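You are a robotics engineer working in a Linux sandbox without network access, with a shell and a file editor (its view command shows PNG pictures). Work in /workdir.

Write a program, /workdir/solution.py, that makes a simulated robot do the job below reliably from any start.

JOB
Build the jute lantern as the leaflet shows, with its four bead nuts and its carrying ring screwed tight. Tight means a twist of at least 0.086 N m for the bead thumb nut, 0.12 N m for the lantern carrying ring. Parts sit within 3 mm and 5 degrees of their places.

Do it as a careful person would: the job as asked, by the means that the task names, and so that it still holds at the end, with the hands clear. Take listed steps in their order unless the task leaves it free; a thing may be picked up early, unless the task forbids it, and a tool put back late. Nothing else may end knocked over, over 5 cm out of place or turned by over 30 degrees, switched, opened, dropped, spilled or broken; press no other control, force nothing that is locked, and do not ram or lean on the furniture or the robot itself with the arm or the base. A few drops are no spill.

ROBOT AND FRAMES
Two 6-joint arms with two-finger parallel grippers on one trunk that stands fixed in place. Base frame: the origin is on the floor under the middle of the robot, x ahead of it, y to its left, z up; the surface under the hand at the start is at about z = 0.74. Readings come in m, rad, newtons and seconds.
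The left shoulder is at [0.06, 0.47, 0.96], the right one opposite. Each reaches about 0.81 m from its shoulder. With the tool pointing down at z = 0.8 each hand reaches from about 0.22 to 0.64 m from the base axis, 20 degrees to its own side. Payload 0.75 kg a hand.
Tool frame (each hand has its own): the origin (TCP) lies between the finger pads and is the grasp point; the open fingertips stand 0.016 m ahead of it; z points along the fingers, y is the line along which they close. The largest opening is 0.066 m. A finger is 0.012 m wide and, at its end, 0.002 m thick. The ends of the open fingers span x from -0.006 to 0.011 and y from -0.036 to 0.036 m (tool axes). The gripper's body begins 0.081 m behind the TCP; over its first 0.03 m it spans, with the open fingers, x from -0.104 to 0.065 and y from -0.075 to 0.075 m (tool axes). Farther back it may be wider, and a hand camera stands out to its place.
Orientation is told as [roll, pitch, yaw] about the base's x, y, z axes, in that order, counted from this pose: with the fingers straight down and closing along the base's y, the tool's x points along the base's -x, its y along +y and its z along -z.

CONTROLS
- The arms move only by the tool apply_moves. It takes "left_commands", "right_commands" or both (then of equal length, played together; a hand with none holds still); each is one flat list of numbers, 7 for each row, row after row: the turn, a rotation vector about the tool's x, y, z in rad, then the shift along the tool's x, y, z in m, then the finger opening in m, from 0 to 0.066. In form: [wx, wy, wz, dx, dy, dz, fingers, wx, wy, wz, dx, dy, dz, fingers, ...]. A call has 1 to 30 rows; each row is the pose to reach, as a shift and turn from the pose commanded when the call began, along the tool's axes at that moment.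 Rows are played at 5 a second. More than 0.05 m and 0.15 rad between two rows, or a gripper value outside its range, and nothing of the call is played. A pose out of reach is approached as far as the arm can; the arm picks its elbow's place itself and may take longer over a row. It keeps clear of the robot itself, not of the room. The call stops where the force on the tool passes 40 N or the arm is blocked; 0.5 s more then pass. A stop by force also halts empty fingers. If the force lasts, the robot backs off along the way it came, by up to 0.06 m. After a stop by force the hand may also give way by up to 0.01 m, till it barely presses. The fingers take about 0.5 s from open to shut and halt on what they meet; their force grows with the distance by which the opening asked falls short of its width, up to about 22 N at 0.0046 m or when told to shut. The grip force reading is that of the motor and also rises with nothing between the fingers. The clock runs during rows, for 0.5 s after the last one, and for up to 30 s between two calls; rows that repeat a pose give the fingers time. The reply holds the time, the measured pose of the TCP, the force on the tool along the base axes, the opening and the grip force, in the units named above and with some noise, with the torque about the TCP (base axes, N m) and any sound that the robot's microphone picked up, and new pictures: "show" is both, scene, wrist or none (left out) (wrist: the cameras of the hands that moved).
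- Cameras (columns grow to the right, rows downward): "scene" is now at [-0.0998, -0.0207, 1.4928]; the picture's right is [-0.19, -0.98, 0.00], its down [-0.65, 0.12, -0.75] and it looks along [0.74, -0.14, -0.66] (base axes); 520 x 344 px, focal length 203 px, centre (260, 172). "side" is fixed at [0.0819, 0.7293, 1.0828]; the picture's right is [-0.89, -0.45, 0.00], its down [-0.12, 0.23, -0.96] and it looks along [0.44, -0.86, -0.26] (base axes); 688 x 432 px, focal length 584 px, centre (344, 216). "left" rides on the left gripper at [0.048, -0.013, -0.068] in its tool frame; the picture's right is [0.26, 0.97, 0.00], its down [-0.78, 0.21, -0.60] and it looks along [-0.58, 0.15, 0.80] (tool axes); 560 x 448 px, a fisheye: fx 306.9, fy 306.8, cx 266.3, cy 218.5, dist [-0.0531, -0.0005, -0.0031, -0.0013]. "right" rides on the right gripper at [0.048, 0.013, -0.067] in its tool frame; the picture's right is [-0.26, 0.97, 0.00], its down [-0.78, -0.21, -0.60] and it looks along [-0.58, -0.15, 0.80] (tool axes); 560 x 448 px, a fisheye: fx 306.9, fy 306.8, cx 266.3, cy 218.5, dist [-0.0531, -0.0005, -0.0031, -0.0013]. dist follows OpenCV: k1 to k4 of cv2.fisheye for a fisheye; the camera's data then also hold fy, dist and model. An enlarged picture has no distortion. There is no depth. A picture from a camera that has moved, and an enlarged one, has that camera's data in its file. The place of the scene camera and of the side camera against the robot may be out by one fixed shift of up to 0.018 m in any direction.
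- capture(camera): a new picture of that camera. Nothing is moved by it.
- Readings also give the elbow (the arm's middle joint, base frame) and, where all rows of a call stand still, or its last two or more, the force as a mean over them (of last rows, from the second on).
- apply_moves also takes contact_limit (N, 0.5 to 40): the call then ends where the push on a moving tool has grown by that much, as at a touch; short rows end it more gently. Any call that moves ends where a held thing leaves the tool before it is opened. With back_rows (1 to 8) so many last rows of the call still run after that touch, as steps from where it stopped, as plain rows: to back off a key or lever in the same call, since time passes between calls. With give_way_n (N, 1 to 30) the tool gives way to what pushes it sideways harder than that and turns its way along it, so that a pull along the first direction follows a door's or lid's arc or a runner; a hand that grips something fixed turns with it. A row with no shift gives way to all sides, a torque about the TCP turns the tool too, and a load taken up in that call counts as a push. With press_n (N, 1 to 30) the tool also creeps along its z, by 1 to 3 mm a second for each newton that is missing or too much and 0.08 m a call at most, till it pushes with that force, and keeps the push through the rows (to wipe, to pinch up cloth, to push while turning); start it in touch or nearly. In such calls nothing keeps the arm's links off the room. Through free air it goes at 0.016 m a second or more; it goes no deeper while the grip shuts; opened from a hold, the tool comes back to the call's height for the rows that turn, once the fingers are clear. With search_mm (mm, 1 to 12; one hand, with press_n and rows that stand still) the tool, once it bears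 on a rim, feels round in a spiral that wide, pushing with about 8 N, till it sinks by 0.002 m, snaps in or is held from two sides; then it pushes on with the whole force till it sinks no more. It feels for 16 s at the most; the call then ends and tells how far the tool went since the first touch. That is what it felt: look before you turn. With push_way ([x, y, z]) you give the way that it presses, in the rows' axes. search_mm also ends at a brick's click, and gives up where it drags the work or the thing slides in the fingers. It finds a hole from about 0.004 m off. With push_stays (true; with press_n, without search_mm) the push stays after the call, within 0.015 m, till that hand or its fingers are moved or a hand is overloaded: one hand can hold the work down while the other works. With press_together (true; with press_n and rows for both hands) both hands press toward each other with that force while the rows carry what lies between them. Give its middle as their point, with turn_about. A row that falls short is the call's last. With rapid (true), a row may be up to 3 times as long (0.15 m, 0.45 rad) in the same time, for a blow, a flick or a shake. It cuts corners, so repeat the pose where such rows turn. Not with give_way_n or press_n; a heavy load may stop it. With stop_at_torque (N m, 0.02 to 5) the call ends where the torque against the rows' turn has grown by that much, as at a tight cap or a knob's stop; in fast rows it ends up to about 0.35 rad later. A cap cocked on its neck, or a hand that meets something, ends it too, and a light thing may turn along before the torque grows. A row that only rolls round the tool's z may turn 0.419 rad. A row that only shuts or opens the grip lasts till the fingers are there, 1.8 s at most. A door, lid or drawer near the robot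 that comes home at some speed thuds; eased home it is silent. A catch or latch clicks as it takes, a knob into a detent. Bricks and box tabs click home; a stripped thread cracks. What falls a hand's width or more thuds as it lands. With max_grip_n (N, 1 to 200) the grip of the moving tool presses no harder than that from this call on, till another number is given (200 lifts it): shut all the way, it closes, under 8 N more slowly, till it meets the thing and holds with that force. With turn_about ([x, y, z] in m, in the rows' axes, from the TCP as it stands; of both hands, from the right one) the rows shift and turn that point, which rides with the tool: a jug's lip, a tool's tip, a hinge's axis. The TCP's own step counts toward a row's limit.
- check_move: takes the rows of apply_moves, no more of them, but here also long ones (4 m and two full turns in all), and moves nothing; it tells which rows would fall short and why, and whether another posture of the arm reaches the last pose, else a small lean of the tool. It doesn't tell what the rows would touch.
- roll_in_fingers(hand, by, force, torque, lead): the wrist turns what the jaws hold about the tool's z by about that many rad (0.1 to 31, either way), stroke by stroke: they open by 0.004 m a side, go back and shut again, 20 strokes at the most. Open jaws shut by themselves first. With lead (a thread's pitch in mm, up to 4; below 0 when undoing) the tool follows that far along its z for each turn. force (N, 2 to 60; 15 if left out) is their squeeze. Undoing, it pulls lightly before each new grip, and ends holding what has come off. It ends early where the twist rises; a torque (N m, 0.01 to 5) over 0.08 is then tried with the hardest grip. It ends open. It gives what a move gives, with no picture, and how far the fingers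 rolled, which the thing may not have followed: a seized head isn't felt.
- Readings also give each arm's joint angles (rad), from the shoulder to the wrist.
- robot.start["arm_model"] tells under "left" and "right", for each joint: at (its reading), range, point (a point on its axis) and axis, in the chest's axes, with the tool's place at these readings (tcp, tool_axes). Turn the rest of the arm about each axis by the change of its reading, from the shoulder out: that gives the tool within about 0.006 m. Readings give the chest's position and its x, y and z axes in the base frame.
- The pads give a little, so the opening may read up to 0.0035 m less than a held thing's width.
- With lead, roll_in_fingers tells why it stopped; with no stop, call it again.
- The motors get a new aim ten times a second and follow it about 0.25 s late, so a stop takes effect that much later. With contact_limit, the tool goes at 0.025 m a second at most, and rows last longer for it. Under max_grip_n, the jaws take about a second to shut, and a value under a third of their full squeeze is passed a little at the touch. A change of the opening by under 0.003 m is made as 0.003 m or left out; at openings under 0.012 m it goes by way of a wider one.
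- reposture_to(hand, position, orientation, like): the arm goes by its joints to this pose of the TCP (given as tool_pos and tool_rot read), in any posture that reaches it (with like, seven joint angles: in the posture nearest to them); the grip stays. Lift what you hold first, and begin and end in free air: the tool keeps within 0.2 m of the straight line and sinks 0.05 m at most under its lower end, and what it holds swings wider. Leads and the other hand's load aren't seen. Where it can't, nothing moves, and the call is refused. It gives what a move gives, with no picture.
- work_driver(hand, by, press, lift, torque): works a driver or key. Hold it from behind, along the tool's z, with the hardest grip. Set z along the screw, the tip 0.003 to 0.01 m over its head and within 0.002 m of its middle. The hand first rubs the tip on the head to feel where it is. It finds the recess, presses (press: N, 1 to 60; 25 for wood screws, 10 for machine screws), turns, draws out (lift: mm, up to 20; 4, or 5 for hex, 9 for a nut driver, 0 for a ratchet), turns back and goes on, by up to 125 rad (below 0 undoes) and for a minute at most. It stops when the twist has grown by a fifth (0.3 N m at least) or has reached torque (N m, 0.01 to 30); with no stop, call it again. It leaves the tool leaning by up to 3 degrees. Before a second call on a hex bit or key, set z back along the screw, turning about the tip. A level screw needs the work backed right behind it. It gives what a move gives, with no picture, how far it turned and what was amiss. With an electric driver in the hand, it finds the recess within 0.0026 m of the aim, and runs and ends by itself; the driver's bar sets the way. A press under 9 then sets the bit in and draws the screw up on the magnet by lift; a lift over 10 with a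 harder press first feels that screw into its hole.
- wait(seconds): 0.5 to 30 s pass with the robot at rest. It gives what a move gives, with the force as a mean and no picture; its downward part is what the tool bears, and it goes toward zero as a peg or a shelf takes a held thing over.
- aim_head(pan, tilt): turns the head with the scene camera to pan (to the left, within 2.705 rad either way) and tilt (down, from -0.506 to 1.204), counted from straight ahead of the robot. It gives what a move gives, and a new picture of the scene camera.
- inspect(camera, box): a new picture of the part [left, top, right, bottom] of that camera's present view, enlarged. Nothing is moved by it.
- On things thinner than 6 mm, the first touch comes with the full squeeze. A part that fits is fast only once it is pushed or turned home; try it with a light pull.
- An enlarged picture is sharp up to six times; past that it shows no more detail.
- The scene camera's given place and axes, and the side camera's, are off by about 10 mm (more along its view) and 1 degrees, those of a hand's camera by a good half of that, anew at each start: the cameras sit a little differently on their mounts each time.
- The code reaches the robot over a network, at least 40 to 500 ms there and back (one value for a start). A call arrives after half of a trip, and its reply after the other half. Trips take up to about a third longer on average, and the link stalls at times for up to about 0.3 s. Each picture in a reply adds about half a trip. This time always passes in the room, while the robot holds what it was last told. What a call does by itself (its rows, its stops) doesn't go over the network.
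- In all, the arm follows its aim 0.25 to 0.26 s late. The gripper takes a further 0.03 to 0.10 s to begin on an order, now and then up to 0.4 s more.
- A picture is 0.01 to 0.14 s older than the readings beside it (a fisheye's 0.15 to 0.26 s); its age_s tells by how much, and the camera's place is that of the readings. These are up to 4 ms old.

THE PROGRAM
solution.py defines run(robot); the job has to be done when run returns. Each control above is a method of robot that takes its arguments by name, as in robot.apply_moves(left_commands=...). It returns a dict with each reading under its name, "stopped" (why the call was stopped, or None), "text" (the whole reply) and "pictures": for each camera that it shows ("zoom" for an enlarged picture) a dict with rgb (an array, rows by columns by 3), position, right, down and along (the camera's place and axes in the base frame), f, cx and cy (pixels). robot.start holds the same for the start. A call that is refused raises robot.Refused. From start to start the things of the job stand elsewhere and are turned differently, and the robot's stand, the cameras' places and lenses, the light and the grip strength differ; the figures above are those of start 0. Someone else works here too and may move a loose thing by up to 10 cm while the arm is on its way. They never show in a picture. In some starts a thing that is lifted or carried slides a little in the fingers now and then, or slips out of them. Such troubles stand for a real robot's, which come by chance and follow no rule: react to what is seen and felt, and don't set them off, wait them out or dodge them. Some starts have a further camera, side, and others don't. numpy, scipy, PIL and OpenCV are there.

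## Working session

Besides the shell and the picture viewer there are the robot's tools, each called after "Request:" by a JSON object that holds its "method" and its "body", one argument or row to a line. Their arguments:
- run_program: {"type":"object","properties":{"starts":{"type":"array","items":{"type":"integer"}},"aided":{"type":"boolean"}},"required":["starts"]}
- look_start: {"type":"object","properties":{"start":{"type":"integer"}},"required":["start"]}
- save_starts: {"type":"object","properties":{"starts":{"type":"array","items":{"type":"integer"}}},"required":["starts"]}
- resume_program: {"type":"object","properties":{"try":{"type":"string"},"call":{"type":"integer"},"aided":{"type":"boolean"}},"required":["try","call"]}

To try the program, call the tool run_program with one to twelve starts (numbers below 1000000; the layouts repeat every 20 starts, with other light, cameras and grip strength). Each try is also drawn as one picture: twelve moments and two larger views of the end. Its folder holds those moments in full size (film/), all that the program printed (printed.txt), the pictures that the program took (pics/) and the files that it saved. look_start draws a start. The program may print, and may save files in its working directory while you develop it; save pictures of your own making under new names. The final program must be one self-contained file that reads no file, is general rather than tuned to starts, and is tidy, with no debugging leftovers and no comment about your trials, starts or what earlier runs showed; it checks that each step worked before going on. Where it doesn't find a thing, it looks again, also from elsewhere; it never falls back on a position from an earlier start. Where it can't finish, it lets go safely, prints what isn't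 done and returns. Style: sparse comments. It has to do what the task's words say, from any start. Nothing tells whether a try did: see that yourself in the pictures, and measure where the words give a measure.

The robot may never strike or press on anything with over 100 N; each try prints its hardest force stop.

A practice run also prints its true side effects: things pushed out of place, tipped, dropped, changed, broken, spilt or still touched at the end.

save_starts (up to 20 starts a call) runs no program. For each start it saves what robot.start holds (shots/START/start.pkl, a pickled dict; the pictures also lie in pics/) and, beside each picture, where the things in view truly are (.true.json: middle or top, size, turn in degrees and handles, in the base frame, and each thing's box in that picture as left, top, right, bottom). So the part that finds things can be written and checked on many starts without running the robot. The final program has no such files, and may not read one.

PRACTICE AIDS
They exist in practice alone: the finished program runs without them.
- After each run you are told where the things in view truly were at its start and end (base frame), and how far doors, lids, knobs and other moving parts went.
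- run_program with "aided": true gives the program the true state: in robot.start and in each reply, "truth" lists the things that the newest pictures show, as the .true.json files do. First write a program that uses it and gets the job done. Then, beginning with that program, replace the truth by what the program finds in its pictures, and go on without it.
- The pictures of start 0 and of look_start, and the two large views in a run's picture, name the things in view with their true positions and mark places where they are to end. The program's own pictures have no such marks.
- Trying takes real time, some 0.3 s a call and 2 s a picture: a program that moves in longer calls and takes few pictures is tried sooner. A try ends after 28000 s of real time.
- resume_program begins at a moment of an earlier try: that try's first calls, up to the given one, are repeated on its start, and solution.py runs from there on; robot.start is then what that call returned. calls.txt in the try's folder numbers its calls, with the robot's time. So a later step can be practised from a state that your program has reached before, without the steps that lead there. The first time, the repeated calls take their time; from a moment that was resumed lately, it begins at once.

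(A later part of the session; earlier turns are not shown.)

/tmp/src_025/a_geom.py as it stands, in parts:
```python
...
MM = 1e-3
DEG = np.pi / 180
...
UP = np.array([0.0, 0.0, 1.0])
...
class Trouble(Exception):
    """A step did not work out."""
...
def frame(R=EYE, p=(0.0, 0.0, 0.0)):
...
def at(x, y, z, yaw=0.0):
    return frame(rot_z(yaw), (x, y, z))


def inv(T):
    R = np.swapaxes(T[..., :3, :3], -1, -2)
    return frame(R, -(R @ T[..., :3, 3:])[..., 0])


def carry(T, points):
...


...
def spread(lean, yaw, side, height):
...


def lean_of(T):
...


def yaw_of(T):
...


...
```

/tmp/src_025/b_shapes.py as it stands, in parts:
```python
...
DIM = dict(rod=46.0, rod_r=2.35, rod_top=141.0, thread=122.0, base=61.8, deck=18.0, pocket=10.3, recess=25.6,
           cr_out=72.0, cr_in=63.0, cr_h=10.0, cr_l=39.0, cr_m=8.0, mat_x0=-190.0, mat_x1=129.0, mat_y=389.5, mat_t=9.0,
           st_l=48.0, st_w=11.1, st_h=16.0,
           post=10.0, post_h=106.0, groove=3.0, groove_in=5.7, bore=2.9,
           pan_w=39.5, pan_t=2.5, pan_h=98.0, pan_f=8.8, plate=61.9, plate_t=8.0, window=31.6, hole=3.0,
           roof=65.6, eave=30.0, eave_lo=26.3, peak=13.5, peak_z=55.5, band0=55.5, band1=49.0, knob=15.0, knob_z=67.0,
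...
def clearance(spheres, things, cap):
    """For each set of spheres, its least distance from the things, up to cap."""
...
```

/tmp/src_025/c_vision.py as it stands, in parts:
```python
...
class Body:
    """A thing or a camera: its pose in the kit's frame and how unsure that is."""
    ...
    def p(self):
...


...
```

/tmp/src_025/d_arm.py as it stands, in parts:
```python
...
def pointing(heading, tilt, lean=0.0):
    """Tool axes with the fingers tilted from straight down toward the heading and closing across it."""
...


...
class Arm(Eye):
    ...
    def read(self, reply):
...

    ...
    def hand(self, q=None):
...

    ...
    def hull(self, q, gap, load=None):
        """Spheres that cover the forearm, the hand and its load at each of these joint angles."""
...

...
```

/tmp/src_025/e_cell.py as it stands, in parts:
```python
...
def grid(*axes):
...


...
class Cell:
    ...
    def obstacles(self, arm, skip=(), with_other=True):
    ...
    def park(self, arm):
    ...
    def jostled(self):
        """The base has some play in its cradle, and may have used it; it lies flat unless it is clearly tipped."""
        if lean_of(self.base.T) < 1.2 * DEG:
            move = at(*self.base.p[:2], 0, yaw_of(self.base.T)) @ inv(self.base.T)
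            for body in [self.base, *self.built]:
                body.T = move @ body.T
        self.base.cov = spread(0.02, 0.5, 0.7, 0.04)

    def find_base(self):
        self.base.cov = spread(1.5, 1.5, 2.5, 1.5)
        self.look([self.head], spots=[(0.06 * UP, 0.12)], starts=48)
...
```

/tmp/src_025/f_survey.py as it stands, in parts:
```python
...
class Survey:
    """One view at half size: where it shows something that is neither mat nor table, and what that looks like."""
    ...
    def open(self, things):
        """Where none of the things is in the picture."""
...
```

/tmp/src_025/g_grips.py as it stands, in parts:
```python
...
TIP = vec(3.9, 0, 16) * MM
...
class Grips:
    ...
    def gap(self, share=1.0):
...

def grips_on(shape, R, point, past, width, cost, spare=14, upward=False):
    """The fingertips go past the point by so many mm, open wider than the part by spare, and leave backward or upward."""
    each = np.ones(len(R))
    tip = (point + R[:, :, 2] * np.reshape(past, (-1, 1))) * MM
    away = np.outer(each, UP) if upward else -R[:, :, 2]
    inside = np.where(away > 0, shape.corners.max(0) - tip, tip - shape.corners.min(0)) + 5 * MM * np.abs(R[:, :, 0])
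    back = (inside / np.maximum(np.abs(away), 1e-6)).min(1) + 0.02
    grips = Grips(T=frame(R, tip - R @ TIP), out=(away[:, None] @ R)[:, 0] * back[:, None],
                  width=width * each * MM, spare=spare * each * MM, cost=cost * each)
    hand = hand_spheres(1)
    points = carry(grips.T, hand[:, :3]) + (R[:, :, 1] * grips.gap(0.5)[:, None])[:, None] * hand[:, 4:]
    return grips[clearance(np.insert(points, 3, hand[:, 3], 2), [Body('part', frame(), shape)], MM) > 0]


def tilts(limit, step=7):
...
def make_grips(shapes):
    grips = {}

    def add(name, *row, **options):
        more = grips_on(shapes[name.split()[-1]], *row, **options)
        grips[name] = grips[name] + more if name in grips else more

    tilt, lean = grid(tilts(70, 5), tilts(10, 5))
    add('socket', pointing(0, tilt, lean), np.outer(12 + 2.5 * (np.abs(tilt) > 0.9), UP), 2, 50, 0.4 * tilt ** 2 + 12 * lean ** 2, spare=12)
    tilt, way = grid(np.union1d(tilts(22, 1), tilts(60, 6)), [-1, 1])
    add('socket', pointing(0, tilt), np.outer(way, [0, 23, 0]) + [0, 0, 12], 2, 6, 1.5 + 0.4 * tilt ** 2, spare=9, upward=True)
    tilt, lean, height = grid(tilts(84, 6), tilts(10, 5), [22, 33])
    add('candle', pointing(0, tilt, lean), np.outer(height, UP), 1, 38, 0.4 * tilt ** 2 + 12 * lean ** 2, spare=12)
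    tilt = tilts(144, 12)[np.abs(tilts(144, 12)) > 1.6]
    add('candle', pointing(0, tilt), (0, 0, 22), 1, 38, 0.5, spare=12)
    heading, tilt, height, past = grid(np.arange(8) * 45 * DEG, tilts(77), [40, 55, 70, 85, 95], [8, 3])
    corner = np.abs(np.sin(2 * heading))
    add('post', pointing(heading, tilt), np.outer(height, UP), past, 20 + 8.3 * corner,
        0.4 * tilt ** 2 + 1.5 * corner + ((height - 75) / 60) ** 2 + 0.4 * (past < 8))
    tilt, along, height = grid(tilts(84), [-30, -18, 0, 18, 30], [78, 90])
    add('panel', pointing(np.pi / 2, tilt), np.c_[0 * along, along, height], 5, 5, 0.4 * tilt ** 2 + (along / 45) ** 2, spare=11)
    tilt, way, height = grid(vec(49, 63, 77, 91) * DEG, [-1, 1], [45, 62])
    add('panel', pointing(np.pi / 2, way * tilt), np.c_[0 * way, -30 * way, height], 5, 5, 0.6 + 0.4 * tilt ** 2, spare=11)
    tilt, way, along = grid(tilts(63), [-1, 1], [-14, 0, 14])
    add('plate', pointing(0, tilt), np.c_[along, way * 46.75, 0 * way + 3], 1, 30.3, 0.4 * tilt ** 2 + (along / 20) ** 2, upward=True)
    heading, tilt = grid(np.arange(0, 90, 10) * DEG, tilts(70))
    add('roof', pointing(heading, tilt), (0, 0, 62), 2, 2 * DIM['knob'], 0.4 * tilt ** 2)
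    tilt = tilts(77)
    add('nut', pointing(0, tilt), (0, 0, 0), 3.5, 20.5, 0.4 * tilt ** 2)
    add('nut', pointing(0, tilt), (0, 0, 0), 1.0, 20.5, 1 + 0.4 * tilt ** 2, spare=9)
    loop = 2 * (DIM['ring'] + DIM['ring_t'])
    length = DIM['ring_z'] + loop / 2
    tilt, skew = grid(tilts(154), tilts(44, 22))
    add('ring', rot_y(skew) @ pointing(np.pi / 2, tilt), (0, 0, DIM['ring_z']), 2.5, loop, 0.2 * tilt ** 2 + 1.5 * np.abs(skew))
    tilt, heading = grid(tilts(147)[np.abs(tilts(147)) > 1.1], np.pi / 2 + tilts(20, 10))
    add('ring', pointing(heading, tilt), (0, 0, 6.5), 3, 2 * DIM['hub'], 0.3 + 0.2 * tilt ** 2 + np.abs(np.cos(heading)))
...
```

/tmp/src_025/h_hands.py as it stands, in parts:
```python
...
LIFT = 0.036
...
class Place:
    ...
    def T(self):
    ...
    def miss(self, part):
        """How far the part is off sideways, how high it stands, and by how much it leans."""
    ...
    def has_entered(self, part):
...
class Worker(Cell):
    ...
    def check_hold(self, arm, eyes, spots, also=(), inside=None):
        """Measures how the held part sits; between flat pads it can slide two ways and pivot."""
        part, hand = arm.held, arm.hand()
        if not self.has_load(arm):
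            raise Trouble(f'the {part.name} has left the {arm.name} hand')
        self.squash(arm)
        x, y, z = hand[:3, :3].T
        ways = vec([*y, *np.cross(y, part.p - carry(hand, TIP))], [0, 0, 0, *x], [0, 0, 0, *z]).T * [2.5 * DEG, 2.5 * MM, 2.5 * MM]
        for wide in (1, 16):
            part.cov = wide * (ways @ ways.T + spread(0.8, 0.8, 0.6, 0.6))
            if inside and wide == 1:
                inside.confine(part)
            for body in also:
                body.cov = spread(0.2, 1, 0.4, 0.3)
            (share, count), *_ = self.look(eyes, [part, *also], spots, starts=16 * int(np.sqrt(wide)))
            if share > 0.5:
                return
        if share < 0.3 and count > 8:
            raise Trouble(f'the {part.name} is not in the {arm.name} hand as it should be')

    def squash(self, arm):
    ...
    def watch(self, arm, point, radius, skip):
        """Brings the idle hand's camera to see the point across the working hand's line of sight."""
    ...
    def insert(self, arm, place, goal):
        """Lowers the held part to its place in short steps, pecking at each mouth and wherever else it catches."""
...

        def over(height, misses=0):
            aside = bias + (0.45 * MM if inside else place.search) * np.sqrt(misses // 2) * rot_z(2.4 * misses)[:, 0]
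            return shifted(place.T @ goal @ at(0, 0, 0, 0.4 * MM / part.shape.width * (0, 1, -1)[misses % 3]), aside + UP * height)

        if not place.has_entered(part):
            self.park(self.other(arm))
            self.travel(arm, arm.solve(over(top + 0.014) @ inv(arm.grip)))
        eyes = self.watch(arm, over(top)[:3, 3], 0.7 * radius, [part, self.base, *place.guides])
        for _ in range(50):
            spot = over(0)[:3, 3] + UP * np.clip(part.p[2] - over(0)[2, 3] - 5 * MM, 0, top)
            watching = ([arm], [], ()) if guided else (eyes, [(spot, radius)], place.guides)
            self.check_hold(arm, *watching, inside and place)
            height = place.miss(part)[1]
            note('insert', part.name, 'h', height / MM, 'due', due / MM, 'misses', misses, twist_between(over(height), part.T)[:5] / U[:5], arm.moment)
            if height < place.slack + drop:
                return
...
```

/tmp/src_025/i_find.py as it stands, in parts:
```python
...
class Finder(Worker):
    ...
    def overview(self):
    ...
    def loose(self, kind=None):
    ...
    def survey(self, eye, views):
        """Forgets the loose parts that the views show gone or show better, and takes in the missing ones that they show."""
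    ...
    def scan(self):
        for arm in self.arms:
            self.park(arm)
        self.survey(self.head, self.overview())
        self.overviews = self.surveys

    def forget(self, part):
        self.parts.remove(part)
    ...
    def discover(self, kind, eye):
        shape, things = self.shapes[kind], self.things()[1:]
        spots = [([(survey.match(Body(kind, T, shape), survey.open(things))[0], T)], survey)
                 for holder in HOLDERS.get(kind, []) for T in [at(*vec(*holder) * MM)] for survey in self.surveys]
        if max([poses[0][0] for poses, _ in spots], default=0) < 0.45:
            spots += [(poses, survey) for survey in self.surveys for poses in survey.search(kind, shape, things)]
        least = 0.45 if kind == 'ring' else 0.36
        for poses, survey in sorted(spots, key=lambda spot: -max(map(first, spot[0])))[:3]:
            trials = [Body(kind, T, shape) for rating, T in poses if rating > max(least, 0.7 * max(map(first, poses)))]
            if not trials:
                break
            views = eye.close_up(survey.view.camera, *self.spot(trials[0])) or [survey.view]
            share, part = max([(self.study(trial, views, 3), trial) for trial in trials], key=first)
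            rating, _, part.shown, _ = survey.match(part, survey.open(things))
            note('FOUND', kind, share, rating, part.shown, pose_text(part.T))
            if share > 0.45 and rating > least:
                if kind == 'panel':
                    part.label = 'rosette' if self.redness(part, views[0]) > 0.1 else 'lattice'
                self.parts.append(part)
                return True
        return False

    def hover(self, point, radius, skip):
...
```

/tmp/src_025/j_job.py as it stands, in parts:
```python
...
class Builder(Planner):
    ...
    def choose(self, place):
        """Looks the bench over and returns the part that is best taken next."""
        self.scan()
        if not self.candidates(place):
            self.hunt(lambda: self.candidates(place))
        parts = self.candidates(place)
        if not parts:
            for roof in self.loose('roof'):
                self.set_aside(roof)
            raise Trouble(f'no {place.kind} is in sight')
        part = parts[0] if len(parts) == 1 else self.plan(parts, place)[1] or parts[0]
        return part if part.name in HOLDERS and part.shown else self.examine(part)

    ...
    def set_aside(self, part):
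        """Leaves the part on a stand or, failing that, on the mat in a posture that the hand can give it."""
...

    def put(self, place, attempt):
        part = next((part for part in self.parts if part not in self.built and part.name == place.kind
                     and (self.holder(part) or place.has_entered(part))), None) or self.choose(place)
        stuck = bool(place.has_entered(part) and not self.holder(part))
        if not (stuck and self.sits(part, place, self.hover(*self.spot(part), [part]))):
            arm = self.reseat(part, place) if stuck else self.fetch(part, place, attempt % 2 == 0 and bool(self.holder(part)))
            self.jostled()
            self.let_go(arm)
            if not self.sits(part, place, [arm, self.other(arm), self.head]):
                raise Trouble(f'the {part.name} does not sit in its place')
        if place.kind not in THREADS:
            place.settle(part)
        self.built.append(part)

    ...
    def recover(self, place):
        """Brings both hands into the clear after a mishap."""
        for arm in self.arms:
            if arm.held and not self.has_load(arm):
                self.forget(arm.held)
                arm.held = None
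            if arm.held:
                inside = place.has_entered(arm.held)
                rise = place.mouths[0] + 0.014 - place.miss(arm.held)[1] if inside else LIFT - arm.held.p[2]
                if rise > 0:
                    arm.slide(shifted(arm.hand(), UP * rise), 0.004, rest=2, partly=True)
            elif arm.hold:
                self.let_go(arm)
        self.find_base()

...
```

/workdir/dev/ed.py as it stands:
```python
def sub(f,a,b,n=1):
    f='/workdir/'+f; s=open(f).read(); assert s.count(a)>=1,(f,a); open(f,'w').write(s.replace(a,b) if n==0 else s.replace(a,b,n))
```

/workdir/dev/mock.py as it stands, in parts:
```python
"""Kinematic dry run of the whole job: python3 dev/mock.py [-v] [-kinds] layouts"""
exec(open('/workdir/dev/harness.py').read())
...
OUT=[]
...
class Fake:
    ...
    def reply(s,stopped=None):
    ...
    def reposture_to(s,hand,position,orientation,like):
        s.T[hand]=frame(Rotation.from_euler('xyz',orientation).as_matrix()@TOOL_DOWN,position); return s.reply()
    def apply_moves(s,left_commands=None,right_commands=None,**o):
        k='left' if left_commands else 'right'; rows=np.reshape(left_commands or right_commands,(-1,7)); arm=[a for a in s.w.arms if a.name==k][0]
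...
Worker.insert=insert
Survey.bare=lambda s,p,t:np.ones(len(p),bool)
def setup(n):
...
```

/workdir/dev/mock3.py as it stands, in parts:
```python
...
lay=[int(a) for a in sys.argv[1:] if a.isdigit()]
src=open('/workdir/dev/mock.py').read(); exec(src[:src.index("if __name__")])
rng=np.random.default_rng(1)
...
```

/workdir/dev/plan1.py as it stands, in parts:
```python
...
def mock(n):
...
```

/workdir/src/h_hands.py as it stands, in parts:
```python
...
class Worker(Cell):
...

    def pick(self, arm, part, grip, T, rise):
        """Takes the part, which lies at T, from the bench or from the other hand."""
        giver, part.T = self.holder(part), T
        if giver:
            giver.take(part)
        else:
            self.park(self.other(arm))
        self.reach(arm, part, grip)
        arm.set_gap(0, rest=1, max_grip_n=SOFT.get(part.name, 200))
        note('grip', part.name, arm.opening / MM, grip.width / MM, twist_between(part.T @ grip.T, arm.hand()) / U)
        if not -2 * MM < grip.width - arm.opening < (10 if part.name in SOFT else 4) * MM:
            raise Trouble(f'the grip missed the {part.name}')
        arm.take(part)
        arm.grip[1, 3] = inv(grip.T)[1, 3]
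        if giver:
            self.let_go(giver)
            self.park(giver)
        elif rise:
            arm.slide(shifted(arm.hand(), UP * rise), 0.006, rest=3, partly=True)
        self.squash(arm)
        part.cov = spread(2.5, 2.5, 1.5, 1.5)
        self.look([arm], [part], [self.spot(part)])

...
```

```bash
cd /workdir; grep -h "heard" runs/02[345]_*/log.txt | sed 's/.*TEXT//' | sort | uniq -c; cat > /tmp/e3.py <<'E'
exec(open('/workdir/dev/ed.py').read())
sub('src/g_grips.py',"""    tilt, lean = grid(tilts(70, 5), tilts(10, 5))
    add('socket', pointing(0, tilt, lean), np.outer(12 + 2.5 * (np.abs(tilt) > 0.9), UP), 2, 50, 0.4 * tilt ** 2 + 12 * lean ** 2, spare=12)
""","""    tilt, lean, shallow = grid(tilts(70, 5), tilts(10, 5), [0, 1])
    add('socket', pointing(0, tilt, lean), np.outer(8 + shallow * (4 + 2.5 * (np.abs(tilt) > 0.9)), UP), 2, 50,
        0.4 * tilt ** 2 + 12 * lean ** 2 + 0.4 * shallow, spare=12)
""")
sub('src/g_grips.py',"1, 38, 0.4 * tilt ** 2 + 12 * lean ** 2, spare=12)","1, 38, 0.4 * tilt ** 2 + 12 * lean ** 2 + 0.3 * (height > 30), spare=12)")
sub('src/g_grips.py',"""    tilt, way, along = grid(tilts(63), [-1, 1], [-14, 0, 14])
    add('plate', pointing(0, tilt), np.c_[along, way * 46.75, 0 * way + 3], 1, 30.3, 0.4 * tilt ** 2 + (along / 20) ** 2, upward=True)
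    heading, tilt = grid(np.arange(0, 90, 10) * DEG, tilts(70))
    add('roof', pointing(heading, tilt), (0, 0, 62), 2, 2 * DIM['knob'], 0.4 * tilt ** 2)
""","""    tilt, way, along, past = grid(tilts(63), [-1, 1], [-14, 0, 14], [6.5, 1])
    add('plate', pointing(0, tilt), np.c_[along, way * 46.75, 0 * way + 3], past, 30.3,
        0.4 * tilt ** 2 + (along / 20) ** 2 + 1.0 * (past < 2), upward=True)
    heading, tilt, past = grid(np.arange(0, 90, 10) * DEG, tilts(70), [4.5, 2])
    add('roof', pointing(heading, tilt), (0, 0, 62), past, 2 * DIM['knob'], 0.4 * tilt ** 2 + 0.4 * (past < 3))
""")
sub('src/h_hands.py',"""        self.squash(arm)
        x, y, z = hand[:3, :3].T
""","""        if part.name == 'post' and arm.hold.width - arm.opening > 5.5 * MM:
            arm.grip = arm.grip @ at(0, 0, 0, np.arctan2(arm.grip[1, 1], arm.grip[1, 0]))
            part.T, part.shown, arm.hold.width = hand @ arm.grip, 0, 2 * DIM['post'] * MM
            raise Trouble('the post has rolled from its edges on to its faces')
        self.squash(arm)
        x, y, z = hand[:3, :3].T
""")
sub('src/j_job.py',"""    def put(self, place, attempt):
""","""    def put(self, place, attempt):
        for arm in self.arms:
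            if arm.held and not (arm.held.name == place.kind and arm.held.shown):
                self.set_aside(arm.held)
""")
sub('src/j_job.py',"for roof in self.loose('roof'):","for roof in self.loose('roof') if place.kind in ('socket', 'nut') else []:")
sub('src/i_find.py',"""            if share > 0.45 and rating > least:
""","""            apart = clearance(np.insert(carry(part.T, shape.corners), 3, 0, 1), [self.base, *self.built], MM) > -5 * MM
            if share > 0.45 and rating > least and apart:
""")
sub('src/i_find.py',"""        self.parts.append(part)
        return part
""","""        self.parts.append(part)
        part.shown = 0.1
        return part
""")
E
python3 /tmp/e3.py; grep -n "shown" src/*.py | grep -v "f_survey\|_shown"
```

```text
      1  heard: thud
      1  heard: thud, thud
src/c_vision.py:9:        self.riders, self.label, self.shown = [], None, 1.0
src/h_hands.py:109:            part.T, part.shown, arm.hold.width = hand @ arm.grip, 0, 2 * DIM['post'] * MM
src/h_hands.py:143:            part.shown = 0
src/i_find.py:63:            shown, filled = max(survey.match(part, survey.open(others))[2:] for survey in self.surveys)
src/i_find.py:64:            if shown > 0.5 and (filled < 0.5 or part.shown < min(shown - 0.1, 0.7)):
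src/i_find.py:65:                note('GONE', part.name, part.p / MM, shown, filled)
src/i_find.py:94:            rating, _, part.shown, _ = survey.match(part, survey.open(things))
src/i_find.py:95:            note('FOUND', kind, share, rating, part.shown, pose_text(part.T))
src/i_find.py:144:            part.shown = 0
src/i_find.py:157:        part.shown = 0.1
src/j_job.py:165:        return part if part.name in HOLDERS and part.shown else self.examine(part)
src/j_job.py:234:            if arm.held and not (arm.held.name == place.kind and arm.held.shown):
```

```bash
cd /workdir; cat > /tmp/e4.py <<'E'
exec(open('/workdir/dev/ed.py').read())
sub('src/i_find.py',"        part.shown = 0.1\n","")
sub('src/j_job.py',"not (arm.held.name == place.kind and arm.held.shown)","(arm.held.name != place.kind or place.kind == 'post' and not arm.held.shown)")
sub('src/g_grips.py',"[4.5, 2]","[4, 2]")
s=open('dev/mock.py').read()
if 'def pick(' not in s:
    s=s.replace("Survey.bare=","""_pick=Worker.pick
def pick(self,arm,part,grip,T,rise):
    if part.name in('plate','roof','socket','candle') or grip.width>.027 and part.name=='post': OUT.append(f'tip{carry(grip.T,TIP)[2]/MM:.0f}w{grip.width/MM:.0f}@{np.arccos(-grip.T[2,2])/DEG:.0f}')
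    _pick(self,arm,part,grip,T,rise)
Worker.pick=pick
Survey.bare=""")
    open('dev/mock.py','w').write(s)
E
python3 /tmp/e4.py; export OPENBLAS_NUM_THREADS=1
(python3 dev/mock.py --socket --candle --plate --roof 0 1 3 4 5 6 > /tmp/m_a.txt 2>&1 &) ; python3 dev/mock.py --socket --candle --plate --roof 8 10 12 16 17 18 > /tmp/m_b.txt 2>&1; sleep 5; cat /tmp/m_a.txt /tmp/m_b.txt
```

```text
0 299s cpu37 | soc: picL4.1 tip10w50@10 setL4.0 picR2.3 tip10w50@5 insR1.9 | can: picR0.8 tip21w38@8 insR0.8 | pla: picL0.9 tip-3w30@28 insL0.2 | roo: picR0.1 tip58w30@21 insR0.1
1 291s cpu28 | soc: picL4.5 tip6w50@10 setL4.2 picR2.8 tip10w6@15 insR2.7 | can: picR3.6 tip32w38@21 insR3.5 | pla: picL1.2 tip-2w30@42 insL0.4 | roo: picR0.2 tip58w30@28 insR0.1
3 272s cpu20 | soc: picR2.4 tip10w6@15 insR2.3 | can: picR0.2 tip21w38@0 insR0.1 | pla: picR0.9 tip-3w30@21 insR0.1 | roo: picR0.0 tip58w30@7 insR0.0
4 310s cpu26 | soc: picL2.7 tip6w50@0 setL2.5 picR1.0 tip10w50@0 insR0.8 | can: picR0.8 tip21w38@6 insR0.2 | pla: picL0.9 tip-3w30@28 insL0.2 | roo: picR0.0 tip58w30@7 insR0.0
5 313s cpu24 | soc: picL2.8 tip10w50@15 setL2.7 picR0.9 tip10w50@0 insR0.8 | can: picR0.6 tip32w38@0 insR0.3 | pla: picR1.4 tip-1w30@49 insR0.3 | roo: picR0.0 tip58w30@7 insR0.0
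6 292s cpu21 | soc: picL2.8 tip10w50@20 setL2.7 picR1.0 tip10w50@0 insR0.9 | can: picR0.5 tip32w38@0 insR0.4 | pla: picL1.1 tip-2w30@42 insL0.4 | roo: picR0.1 tip58w30@14 insR0.0
8 350s cpu39 | soc: picL4.2 tip10w50@20 setL4.2 picR2.4 tip10w6@15 insR2.3 | can: picR2.7 tip32w38@12 setR2.4 picR0.9 tip21w38@8 insR0.9 | pla: picL2.3 tip2w30@56 insL1.7 low-0.2 | roo: picR0.1 tip58w30@21 insR0.1
10 306s cpu25 | soc: picL2.6 tip6w50@0 setL2.4 picR1.1 tip10w50@5 insR0.9 | can: picR0.6 tip32w38@0 insR0.3 | pla: picR0.6 tip-3w30@7 insR0.0 | roo: picR0.0 tip58w30@0 insR0.0
12 294s cpu33 | soc: picL4.0 tip6w50@0 setL3.8 picR2.4 tip10w6@15 insR2.3 | can: picR0.8 tip21w38@8 insR0.8 | pla: picL0.9 tip-3w30@28 insL0.2 | roo: picR0.1 tip58w30@21 insR0.1
16 345s cpu21 | soc: picL3.5 tip13w50@55 setL3.4 picR1.1 tip10w50@0 insR1.0 | can: picR0.3 tip21w38@6 insR0.3 | pla: picL2.6 tip-3w30@28 hanL1.7 tip-1w30@49 insR0.3 low-2.9 | roo: picR0.1 tip58w30@14 insR0.1
17 255s cpu11 | soc: picL1.4 tip10w50@5 insL1.3 | can: picR0.8 tip21w38@8 insR0.8 | pla: picL0.4 tip-3w30@0 insL0.1 | roo: picR0.1 tip58w30@21 insR0.1
18 310s cpu29 | soc: picL2.9 tip10w50@35 setL2.8 picR0.8 tip10w50@0 insR0.8 | can: picR0.4 tip32w38@0 insR0.3 | pla: picR1.0 tip-3w30@28 insR0.1 | roo: picR0.0 tip58w30@0 insR0.0
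```

```bash
cd /workdir; grep -H "PLAN plate" runs/02[1345]_*/log.txt | grep -v "insert" | sed 's/runs.//; s/.log.txt:.*PLAN plate//' | awk '$2>1.2'; grep -h "grip plate" runs/02[345]_*/log.txt | awk '{print $NF}' | tr -d ']' | sort -n | tr '\n' ' '
```

```text
023_start128 1.31 pick left
023_start136 1.83 pick left
023_start136 1.65 hand_over left
024_start159 inf None None
025_start140 1.94 pick right
025_start140 1.73 pick right
025_start140 1.99 pick right
025_start140 2.07 pick right
025_start140 5.79 pick right
025_start140 3.60 pick right
025_start140 4.53 pick right
025_start140 6.99 pick right
025_start168 1.23 pick left
-2.24 -1.92 -1.61 -1.33 -1.08 -0.98 -0.91 -0.83 -0.68 -0.68 -0.65 -0.53 -0.35 -0.18 -0.17 -0.12      0.03 0.03 0.04 0.05 0.08 0.15 0.26 0.45 0.55 0.59 0.77 0.98 1.39 1.84 3.31 6.63 9.21 
```

```bash
cd /workdir; export OPENBLAS_NUM_THREADS=1; grep -v "^\S* \S* look" runs/024_start159/log.txt | grep -B5 -A3 "PLAN plate inf" | cut -c1-150; cat > /tmp/h.py <<'E'
import sys
src=open('/workdir/dev/mock.py').read()
src=src.replace("        return s.reply()\nArm.trail","""        for o in s.w.obstacles(arm,skip):
            c=clearance(arm.hull(q,np.maximum(rows[:,6],s.gap[k])),[o],.01).min()
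            if c<.5*MM: print(k,o.name,c/MM,sys._getframe(2).f_code.co_name,sys._getframe(3).f_code.co_name,sys._getframe(4).f_code.co_name,sys._getframe(5).f_code.co_name)
        return s.reply()\nArm.trail""")
exec(src)
E
python3 /tmp/h.py --plate 16 8
```

```text
[1069 1520s]     plate 0.76/532 p[ -0.61   2.73 139.61] lean[ 0.07 -0.08] yaw88.3 d [ 3.53 -0.18 -0.03  0.08  0.2   0.66]
[1069 1520s] insert plate h 20.70 due 21.59 misses 13 [ 3.29 -0.02  0.88 -0.12  0.23] [-0.2   0.21 -0.03]
[1079 1529s]     plate 0.76/557 p[ -1.62   3.63 140.17] lean[-0.48 -0.08] yaw87.3 d [ 3.14 -0.51  0.06  0.01  0.15  0.23]
[1079 1529s] insert plate h 21.31 due 21.49 misses 14 [ 3.28 -0.6   0.06 -0.99  1.12] [-0.11  0.24  0.05]
[1080 1532s] TROUBLE Trouble('the plate does not go in')
[1082 1534s] PLAN plate inf None None
[1082 1534s] PLAN plate 0.17 insert right
[1090 1551s]     plate 0.74/594 p[  0.02  -0.12 154.43] lean[ 0.16 -0.47] yaw88.4 d [ 0.08  0.08  0.01  0.01  0.13 -0.77]
[1090 1551s] insert plate h 36.41 due inf misses 0 [0.47 0.16 0.15 0.19 0.22] [-0.16  0.12 -0.04]
right plate -2.8816540562029753 send play slide let_go
16 92s cpu3 | pla: picL2.6 tip-3w30@28 hanL1.7 tip-1w30@49 insR0.3 low-2.9
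left plate -0.1675083252070951 send play slide let_go
8 56s cpu3 | pla: picL2.3 tip2w30@56 insL1.7 low-0.2
```

```bash
cd /workdir; cat > /tmp/e5.py <<'E'
exec(open('/workdir/dev/ed.py').read())
sub('src/g_grips.py',"spare=14, upward=False):","spare=14, upward=False, margin=0):")
sub('src/g_grips.py',"[Body('part', frame(), shape)], MM) > 0]","[Body('part', frame(), shape)], 3 * MM) > margin * MM]")
sub('src/g_grips.py',"1.0 * (past < 2), upward=True)","1.0 * (past < 2), upward=True, margin=2 * (past > 2))")
sub('src/g_grips.py',"0.4 * (past < 3))","0.4 * (past < 3), margin=2 * (past > 3))")
E
python3 /tmp/e5.py; export OPENBLAS_NUM_THREADS=1
(python3 dev/mock.py --plate --roof 0 1 2 3 4 5 6 7 9 11 > /tmp/m_a.txt 2>&1 &) ; python3 dev/mock.py --plate --roof 8 10 12 13 14 15 16 17 18 19 > /tmp/m_b.txt 2>&1; sleep 2; cat /tmp/m_a.txt /tmp/m_b.txt;  awk '/STEP 10 plate/{f=1} /TROUBLE.*plate does/{f=0} f' runs/024_start159/log.txt | grep -E "insert plate|grip plate|  plate" | cut -c1-140 | head -16
```

```text
0 105s cpu1 | pla: picL0.9 tip-3w30@28 insL0.2 | roo: picR0.1 tip58w30@21 insR0.1
1 108s cpu1 | pla: picL1.2 tip-2w30@42 insL0.4 | roo: picR0.3 tip59w30@35 insR0.2
2 112s cpu1 | pla: picL1.2 tip-2w30@42 insL0.4 | roo: picR0.2 tip59w30@35 insR0.2
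3 113s cpu1 | pla: picR0.9 tip-3w30@21 insR0.1 | roo: picR0.0 tip58w30@7 insR0.0
4 106s cpu1 | pla: picL0.9 tip-3w30@28 insL0.2 | roo: picR0.0 tip58w30@7 insR0.0
5 117s cpu2 | pla: picR1.4 tip-1w30@49 insR0.3 | roo: picR0.0 tip58w30@7 insR0.0
6 108s cpu1 | pla: picL1.1 tip-2w30@42 insL0.4 | roo: picR0.1 tip58w30@14 insR0.0
7 113s cpu1 | pla: picR0.9 tip-3w30@21 insR0.1 | roo: picR0.0 tip58w30@7 insR0.0
9 116s cpu2 | pla: picR1.4 tip-1w30@49 insR0.3 | roo: picR0.0 tip58w30@7 insR0.0
11 109s cpu1 | pla: picR0.6 tip-3w30@7 insR0.0 | roo: picR0.0 tip58w30@0 insR0.0
8 114s cpu3 | pla: picL2.3 tip2w30@56 insL1.7 low-0.2 | roo: picR0.1 tip58w30@21 insR0.1
10 117s cpu1 | pla: picR0.6 tip-3w30@7 insR0.0 | roo: picR0.0 tip58w30@0 insR0.0
12 105s cpu1 | pla: picL0.9 tip-3w30@28 insL0.2 | roo: picR0.1 tip58w30@21 insR0.1
13 117s cpu2 | pla: picR1.4 tip-1w30@49 insR0.3 | roo: picR0.0 tip58w30@7 insR0.0
14 109s cpu1 | pla: picL1.1 tip-2w30@42 insL0.4 | roo: picR0.1 tip58w30@14 insR0.0
15 106s cpu1 | pla: picL0.9 tip-3w30@28 insL0.2 | roo: picR0.1 tip58w30@21 insR0.1
16 158s cpu3 | pla: picL2.6 tip-1w30@49 hanL1.8 tip-2w30@35 insR0.2 | roo: picR0.1 tip58w30@14 insR0.1
17 121s cpu1 | pla: picL0.4 tip-3w30@0 insL0.1 | roo: picR0.1 tip58w30@21 insR0.1
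18 121s cpu1 | pla: picR1.0 tip-3w30@28 insR0.1 | roo: picR0.0 tip58w30@0 insR0.0
19 118s cpu2 | pla: picR1.4 tip-1w30@49 insR0.3 | roo: picR0.0 tip58w30@7 insR0.0
[916 1366s]     plate 0.76/203 p[ 34.76 190.49   7.96] lean[0.26 0.08] yaw90.1 d [-0.38 -0.24 -0.03 -0.32  0.32 -0.23]
[922 1373s] grip plate 29.20 30.30 [-0.01 -0.08  0.28  0.48  0.77 -0.35]
[924 1376s]     plate 0.71/183 p[ 35.67 188.7   41.19] lean[-0.19  0.37] yaw89.7 d [ 0.2  -0.43 -0.36  0.57  0.32 -0.32]
[932 1393s]     plate 0.78/567 p[ -1.02   2.97 155.55] lean[0.47 3.23] yaw87.3 d [-0.1   0.47  0.31 -0.18 -0.71  0.51]
[932 1393s] insert plate h 36.65 due inf misses 0 [ 0.06  0.32  0.23 -0.29  0.66] [-0.08  0.03  0.  ]
[942 1402s]     plate 0.75/560 p[  1.02   2.77 139.38] lean[0.09 0.08] yaw86.8 d [ 2.75  0.15 -0.05  0.13  0.55 -0.15]
[942 1402s] insert plate h 20.51 due 21.00 misses 0 [ 3.2  -0.07 -0.3   1.81  0.45] [-0.14  0.24  0.12]
[953 1413s]     plate 0.74/557 p[ -0.02   4.13 139.78] lean[-0.01  0.54] yaw87.7 d [ 2.62  0.07  0.08  0.16  0.49 -0.16]
[953 1413s] insert plate h 20.99 due 21.22 misses 1 [ 2.74 -0.15  0.61  0.81  1.89] [0.08 0.18 0.13]
[963 1422s]     plate 0.75/557 p[ -0.42   2.56 140.55] lean[-0.03  1.23] yaw87.0 d [ 1.52 -0.04  0.43 -0.23 -0.03  0.17]
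[963 1422s] insert plate h 21.65 due 21.19 misses 2 [ 2.04 -0.18 -0.13  0.46  0.04] [0.02 0.14 0.1 ]
[972 1430s]     plate 0.75/552 p[  1.3    3.72 140.17] lean[-0.56  0.06] yaw87.2 d [ 2.97 -0.15  0.11 -0.03  0.23  0.23]
[972 1430s] insert plate h 21.35 due 21.11 misses 3 [ 3.21 -0.71  0.06  2.28  1.22] [-0.1   0.17  0.12]
[980 1437s]     plate 0.75/555 p[ -0.89   4.19 140.21] lean[-0.26  0.61] yaw87.8 d [ 2.56 -0.28  0.11  0.18  0.43  0.28]
[980 1437s] insert plate h 21.40 due 22.14 misses 4 [ 2.65 -0.38  0.55  0.15  1.59] [0.03 0.16 0.12]
[988 1444s]     plate 0.76/548 p[ -0.19   3.54 140.51] lean[-0.42  0.58] yaw87.1 d [ 2.2  -0.05  0.09 -0.04  0.08  0.09]
```

```bash
cd /workdir; grep -n -E "TROUBLE|STEP|PLACED" runs/024_start159/log.txt | cut -c1-110 | sed -n 12,26p; awk '/STEP 9 panel/{f=1} /insert plate/{f=0} f' runs/024_start159/log.txt | grep -E "look|insert|  panel" | sed -E 's/ (r|l|s)\[[^]]*\]//g' | cut -c1-150 | tail -22
```

```text
236:[481 706s] PLACED post 0.75 0.43 0.11 0.03
238:[481 706s] STEP 6 panel
262:[520 776s] TROUBLE Trouble('the right arm does not reach that far')
310:[610 909s] PLACED panel 0.72 1.09 -0.60 3.27
312:[610 909s] STEP 7 panel
357:[680 1028s] PLACED panel 0.73 0.73 -0.65 3.21
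359:[680 1028s] STEP 8 panel
420:[796 1170s] PLACED panel 0.45 1.75 2.22 0.78
422:[796 1170s] STEP 9 panel
485:[907 1333s] PLACED panel 0.73 0.39 -2.18 0.94
487:[907 1333s] STEP 10 plate
544:[1080 1532s] TROUBLE Trouble('the plate does not go in')
562:[1121 1580s] PLACED plate 0.70 0.57 0.58 0.06
564:[1121 1580s] STEP 11 nut
586:[1169 1664s] PLACED nut 0.80 0.14 -0.96 0.77
[886 1311s] look137 q=0.56 base [-2.66 -1.79 -4.86] 0.3s
[886 1311s]     panel 0.68/328 p[ -2.22 -48.29 103.29] lean[0.84 3.35] yaw-91.4 d [-0.03  0.22  0.4   0.56  0.2  -0.35]
[886 1311s] insert panel h 81.53 due 84.23 misses 3 [-0.03  0.75  1.2   0.43  2.81] [-0.1   0.11 -0.06]
[888 1316s] look138 q=0.55 base [-2.71 -1.79 -4.93] 0.1s
[888 1316s]     panel 0.58/103 p[ -3.57 -48.53  79.24] lean[0.32 3.06] yaw-92.7 d [ 0.03 -0.25 -0.24  0.24  0.46  0.61]
[888 1316s] insert panel h 57.51 due 61.53 misses 0 [ 0.25  0.15  0.03 -0.88  2.64] [-0.02  0.02 -0.05]
[890 1319s] look139 q=0.53 base [-2.77 -1.79 -4.92] 0.0s
[890 1319s]     panel 0.51/55 p[ -3.81 -49.71  54.54] lean[0.74 3.2 ] yaw-92.9 d [-0.11 -0.31  0.12  0.05  0.05  0.9 ]
[890 1319s] insert panel h 32.79 due 37.51 misses 0 [ 0.1   0.56 -0.18 -1.07  1.45] [ 0.25 -0.04  0.11]
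[895 1323s] look140 q=0.56 base [-2.76 -1.66 -4.87] 0.4s
[895 1323s]     panel 0.54/81 p[ -3.68 -49.15  29.91] lean[1.96 3.95] yaw-93.2 d [-0.69  1.   -0.34  0.19  0.1   0.02]
[895 1323s] insert panel h 8.23 due 12.79 misses 0 [-0.66  1.77 -0.49 -1.08  1.97] [-0.05  0.14 -0.04]
[900 1327s] look141 q=0.57 base [-2.76 -1.56 -4.75] 0.3s
[900 1327s]     panel 0.64/49 p[ -3.7  -49.    19.33] lean[0.87 2.32] yaw-92.3 d [ 0.89  0.04  0.31  0.04 -0.14  0.08]
[900 1327s] insert panel h -2.34 due 1.30 misses 0 [ 0.99  0.72  0.42 -1.2   2.  ] [-0.07  0.12 -0.09]
[907 1333s] look142 q=0.51 base [-2.91 -0.94 -4.47] 0.3s
[907 1333s]     panel 0.73/144 p[ -3.6  -49.33  19.51] lean[0.92 2.73] yaw-91.5 d [-0.44  0.09  0.92  0.08  0.07  0.08]
[913 1352s] look143 q=0.62 base [-2.95 -0.98 -4.41] 0.0s
[916 1366s] look144 q=0.78 base [-2.95 -0.98 -4.41] 0.1s
[924 1376s] look145 q=0.80 base [-2.95 -0.98 -4.41] 0.1s
[924 1376s] PLAN plate 0.17 insert right
[932 1393s] look146 q=0.54 base [-2.9  -1.07 -4.46] 0.3s
```

```bash
cd /workdir; sed -n 238,275p runs/024_start159/log.txt | sed -E 's/ (r|l|s)\[[^]]*\]//g' | cut -c1-150; python3 tools/mont.py /tmp/a.jpg 1 0.6 runs/024_start159/looks/146.jpg
```

```text
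[481 706s] STEP 6 panel
[486 723s] look78 q=0.72 base [-0.92  0.01  0.14] 0.0s
[486 723s] PLAN panel 0.17 pick right
[486 723s] PLAN panel 0.17 pick right
[489 732s] look79 q=0.75 base [-0.92  0.01  0.14] 0.1s
[489 732s]     panel 0.66/112 p[  80.05 -334.71    2.  ] lean[-0.1  -0.12] yaw-180.0 d [-0.08 -0.21 -0.34  0.43  0.07  0.05]
[492 737s] grip panel 4.00 5.00 [-0.14  0.01 -0.19  0.56 -1.37 -0.78]
[494 740s] look80 q=0.70 base [-0.92  0.01  0.14] 0.1s
[494 740s]     panel 0.78/123 p[  81.62 -334.89   39.61] lean[-0.71 -0.31] yaw179.3 d [ 0.31 -0.27 -0.43 -0.19  0.27 -1.39]
[494 740s] PLAN panel 0.14 insert right
[503 761s] look81 q=0.76 base [-0.86 -0.11  0.23] 0.4s
[503 761s]     panel 0.57/846 p[ 45.58   3.3  130.13] lean[ 0.65 -2.52] yaw-0.5 d [ 2.86  0.56  0.19 -0.69  4.65 -0.19]
[503 761s]     post 0.73/396 p[46.41 45.12 12.01] lean[ 0.05 -0.02] yaw179.1 d [ 0.01  0.04  0.42 -0.07 -0.18 -0.  ]
[503 761s]     post 0.74/565 p[ 45.59 -46.83  11.96] lean[ 0.03 -0.02] yaw89.4 d [ 0.02  0.02  0.1   0.12 -0.08 -0.04]
[503 761s] insert panel h 112.11 due inf misses 0 [ 2.52  0.63  0.38 -0.3   3.76] [-0.11  0.19  0.04]
[514 771s] look82 q=0.48 base [-0.83 -0.07  0.36] 0.4s
[514 771s]     panel 0.33/826 p[ 50.63   0.91 116.08] lean[-1.65 -1.25] yaw-1.0 d [ 0.92 -0.53 -0.17  0.19  1.81 -2.83]
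[514 771s]     post 0.41/433 p[45.49 45.4  11.72] lean[-0.19  0.12] yaw177.7 d [-0.14 -0.24 -1.35 -0.92  0.29 -0.29]
[514 771s]     post 0.24/580 p[ 45.24 -46.44  12.08] lean[-0.12  0.1 ] yaw88.8 d [-0.12 -0.15 -0.62 -0.34  0.39  0.12]
[519 771s] look83 q=0.49 base [-0.82 -0.02  0.49] 0.6s
[519 771s]     panel 0.75/765 p[ 51.01  16.7  113.09] lean[ -2.14 -12.62] yaw-0.6 d [11.46 -0.57  0.58  0.38 15.79 -2.99]
[519 771s]     post 0.39/430 p[45.26 45.37 11.62] lean[-0.29  0.2 ] yaw177.5 d [-0.08 -0.1  -0.27 -0.23 -0.04 -0.1 ]
[519 771s]     post 0.54/664 p[ 45.31 -44.85  11.92] lean[0.6  1.96] yaw88.5 d [-1.86  0.71 -0.32  0.07  1.59 -0.16]
[519 771s] insert panel h 95.05 due 98.00 misses 0 [12.73 -2.2   0.2   5.03 16.86] [-0.03  0.02 -0.03]
[520 776s] TROUBLE Trouble('the right arm does not reach that far')
[521 776s] look84 q=0.65 base [ 0.33  1.87 -0.06] 0.1s
[521 776s] PLAN panel 1.51 slot_in right
[532 807s] look85 q=0.66 base [ 0.21  0.19 -1.79] 0.3s
[532 807s]     panel 0.77/724 p[  80.06 -333.42   16.62] lean[-0.39 -0.79] yaw180.0 d [  0.9   -0.4    0.11   0.01   1.45 -11.68]
[532 807s] insert panel h 14.62 due inf misses 0 [ 0.79 -0.39 -0.01  0.06  1.58] [0.05 0.16 0.02]
[543 817s] look86 q=0.66 base [ 0.16  0.04 -1.91] 0.3s
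[543 817s]     panel 0.73/641 p[  80.38 -331.49   15.03] lean[ 0.7  -1.19] yaw-179.7 d [ 1.44  1.42  0.14 -2.26  2.81  0.06]
[543 817s] insert panel h 13.03 due 12.00 misses 0 [1.19 0.69 0.31 0.38 3.51] [0.09 0.11 0.  ]
[556 828s] look87 q=0.66 base [-0.27 -0.49 -2.35] 0.3s
[556 828s]     panel 0.74/591 p[  79.99 -334.73    8.35] lean[ 0.12 -0.32] yaw-179.6 d [ 0.22 -0.24 -0.11  0.43  0.08  0.1 ]
[556 828s] insert panel h 6.35 due 12.00 misses 1 [ 0.32  0.12  0.35 -0.01  0.27] [ 0.04  0.19 -0.02]
[562 832s] look88 q=0.67 base [-0.32 -0.56 -2.4 ] 0.3s
[562 832s]     panel 0.72/499 p[  80.5  -335.09    2.07] lean[0.71 0.4 ] yaw-179.8 d [-0.27  1.   -0.05 -0.76 -0.11  0.07]
```

View /tmp/a.jpg

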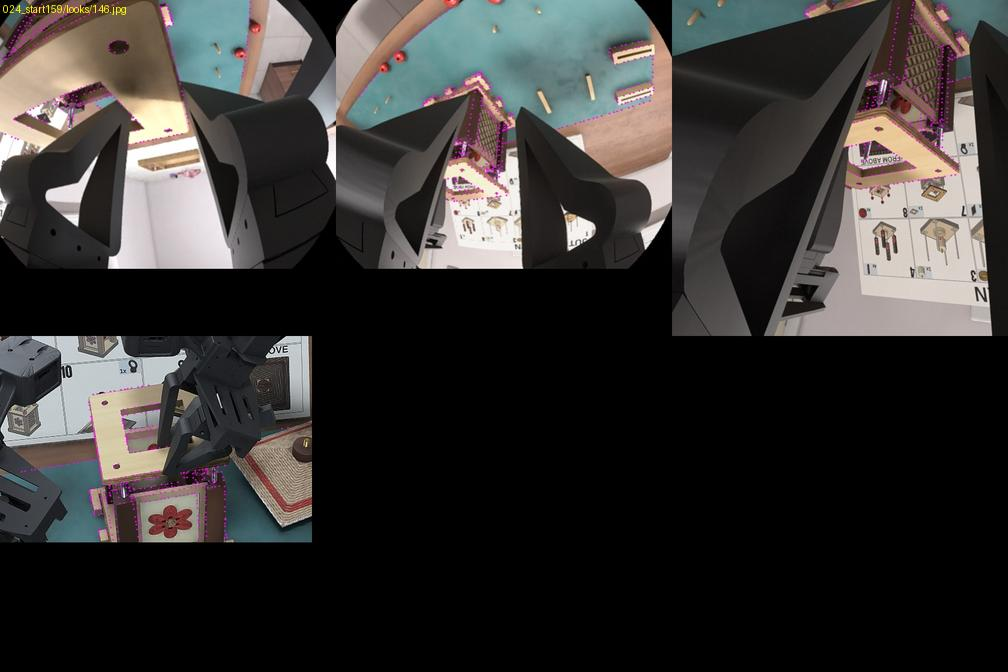

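```bash
cd /workdir; cat > /tmp/e6.py <<'E'
exec(open('/workdir/dev/ed.py').read())
sub('src/e_cell.py',"""        if lean_of(self.base.T) < 1.2 * DEG:
            move = at(*self.base.p[:2], 0, yaw_of(self.base.T)) @ inv(self.base.T)
            for body in [self.base, *self.built]:
                body.T = move @ body.T
        self.base.cov = spread(0.02, 0.5, 0.7, 0.04)

    def find_base(self):
""","""        if not self.tipped():
            self.move_base(at(*self.base.p[:2], 0, yaw_of(self.base.T)))
        self.base.cov = spread(0.02, 0.5, 0.7, 0.04)

    def tipped(self):
        return lean_of(self.base.T) > 1.2 * DEG

    def move_base(self, T):
        move = T @ inv(self.base.T)
        for body in [self.base, *self.built]:
            body.T = move @ body.T

    def find_base(self):
        if self.tipped():
            self.move_base(frame())
""")
sub('src/i_find.py',"""            self.park(arm)
        self.survey(self.head, self.overview())
""","""            self.park(arm)
        if self.tipped():
            self.find_base()
        self.survey(self.head, self.overview())
""")
sub('src/h_hands.py',"""        eyes = self.watch(arm, over(top)""","""        if self.tipped():
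            self.find_base()
        eyes = self.watch(arm, over(top)""")
sub('src/j_job.py',"""                inside = place.has_entered(arm.held)
                rise = place.mouths[0] + 0.014 - place.miss(arm.held)[1] if inside else LIFT - arm.held.p[2]
""","""                aside, height, _ = place.miss(arm.held)
                rise = place.mouths[0] + 0.014 - height if aside < 0.04 else LIFT - arm.held.p[2]
""")
s=open('dev/mock.py').read().replace("('plate','roof','socket','candle') or","('plate','roof','socket','candle','panel','post') or"); open('dev/mock.py','w').write(s)
E
python3 /tmp/e6.py; export OPENBLAS_NUM_THREADS=1
(python3 dev/mock.py --panel --post 0 1 3 4 > /tmp/m_a.txt 2>&1 &) ; python3 dev/mock.py --panel --post 5 8 16 17 > /tmp/m_b.txt 2>&1; sleep 4; cat /tmp/m_a.txt /tmp/m_b.txt | sed -E 's/ ins[LR][0-9.]+//g'
```

```text
0 703s cpu5 | pos: picL1.1 tip91w20@56 | pos: picR0.4 tip78w20@35 | pos: picL0.2 tip63w20@28 | pos: picR0.1 tip62w20@7 | pan: picR0.7 tip86w5@42 | pan: picL0.5 tip86w5@35 | pan: picL0.6 tip86w5@35 | pan: picR0.1 tip73w5@14
1 797s cpu11 | pos: picL2.7 tip93w28@49 | pos: picR1.3 tip91w20@56 | pos: picR0.4 tip64w20@42 | pos: picL1.4 tip62w20@0 setL1.4 picR0.2 tip63w20@21 | pan: picR3.6 tip87w5@56 | pan: picL1.6 tip87w5@49 low-1.0 | pan: picR1.8 tip87w5@49 low-1.0 | pan: picL2.2 tip74w5@42 hanL2.1 tip86w5@28
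3 775s cpu10 | pos: picR0.2 tip62w20@14 | pos: picR0.1 tip62w20@7 | pos: picR0.1 tip62w20@0 | pos: picR0.1 tip62w20@7 | pan: picR0.1 tip85w5@14 | pan: picL2.1 tip75w5@56 hanL2.0 tip85w5@21 | pan: picR0.0 tip73w5@7 | pan: picL2.1 tip75w5@56 hanL2.0 tip85w5@21
4 754s cpu8 | pos: picR0.6 tip88w20@28 | pos: picR0.1 tip62w20@7 | pos: picR0.2 tip77w20@14 | pos: picR0.2 tip63w20@21 | pan: picR0.1 tip73w5@14 | pan: picL0.5 tip86w5@35 | pan: picR0.1 tip73w5@14 | pan: picL2.1 tip75w5@56 hanL2.0 tip85w5@21
5 792s cpu11 | pos: picR0.6 tip88w20@28 | pos: picR0.1 tip62w20@7 | pos: picR0.1 tip77w20@14 | pos: picR0.2 tip62w20@14 | pan: picR0.2 tip85w5@21 | pan: picL2.0 tip75w5@56 hanL2.0 tip85w5@21 | pan: picR0.1 tip73w5@14 | pan: picL2.1 tip75w5@56 hanL2.0 tip85w5@21
8 803s cpu10 | pos: picR2.0 tip89w28@42 | pos: picR0.6 tip88w20@28 | pos: picR0.7 tip88w20@28 | pos: picR0.4 tip78w20@35 | pan: picR2.8 tip87w5@49 | pan: picL2.0 tip75w5@56 hanL2.0 tip85w5@21 | pan: picR0.5 tip86w5@35 | pan: picL2.2 tip75w5@56 hanL2.0 tip85w5@21
16 802s cpu9 | pos: picR1.2 tip93w20@35 | pos: picR0.3 tip88w20@21 | pos: picR0.3 tip88w20@21 | pos: picR0.2 tip63w20@21 | pan: picR1.1 tip86w5@42 | pan: picL2.1 tip75w5@56 hanL2.0 tip85w5@21 | pan: picR0.3 tip86w5@28 | pan: picL2.3 tip87w5@49 hanL2.1 tip73w5@21
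17 686s cpu5 | pos: picL0.3 tip78w20@28 | pos: picR0.3 tip78w20@28 | pos: picL0.1 tip62w20@7 | pos: picR0.1 tip62w20@7 | pan: picL0.5 tip86w5@35 | pan: picR0.1 tip73w5@14 | pan: picL0.1 tip73w5@14 | pan: picR0.1 tip73w5@14
```

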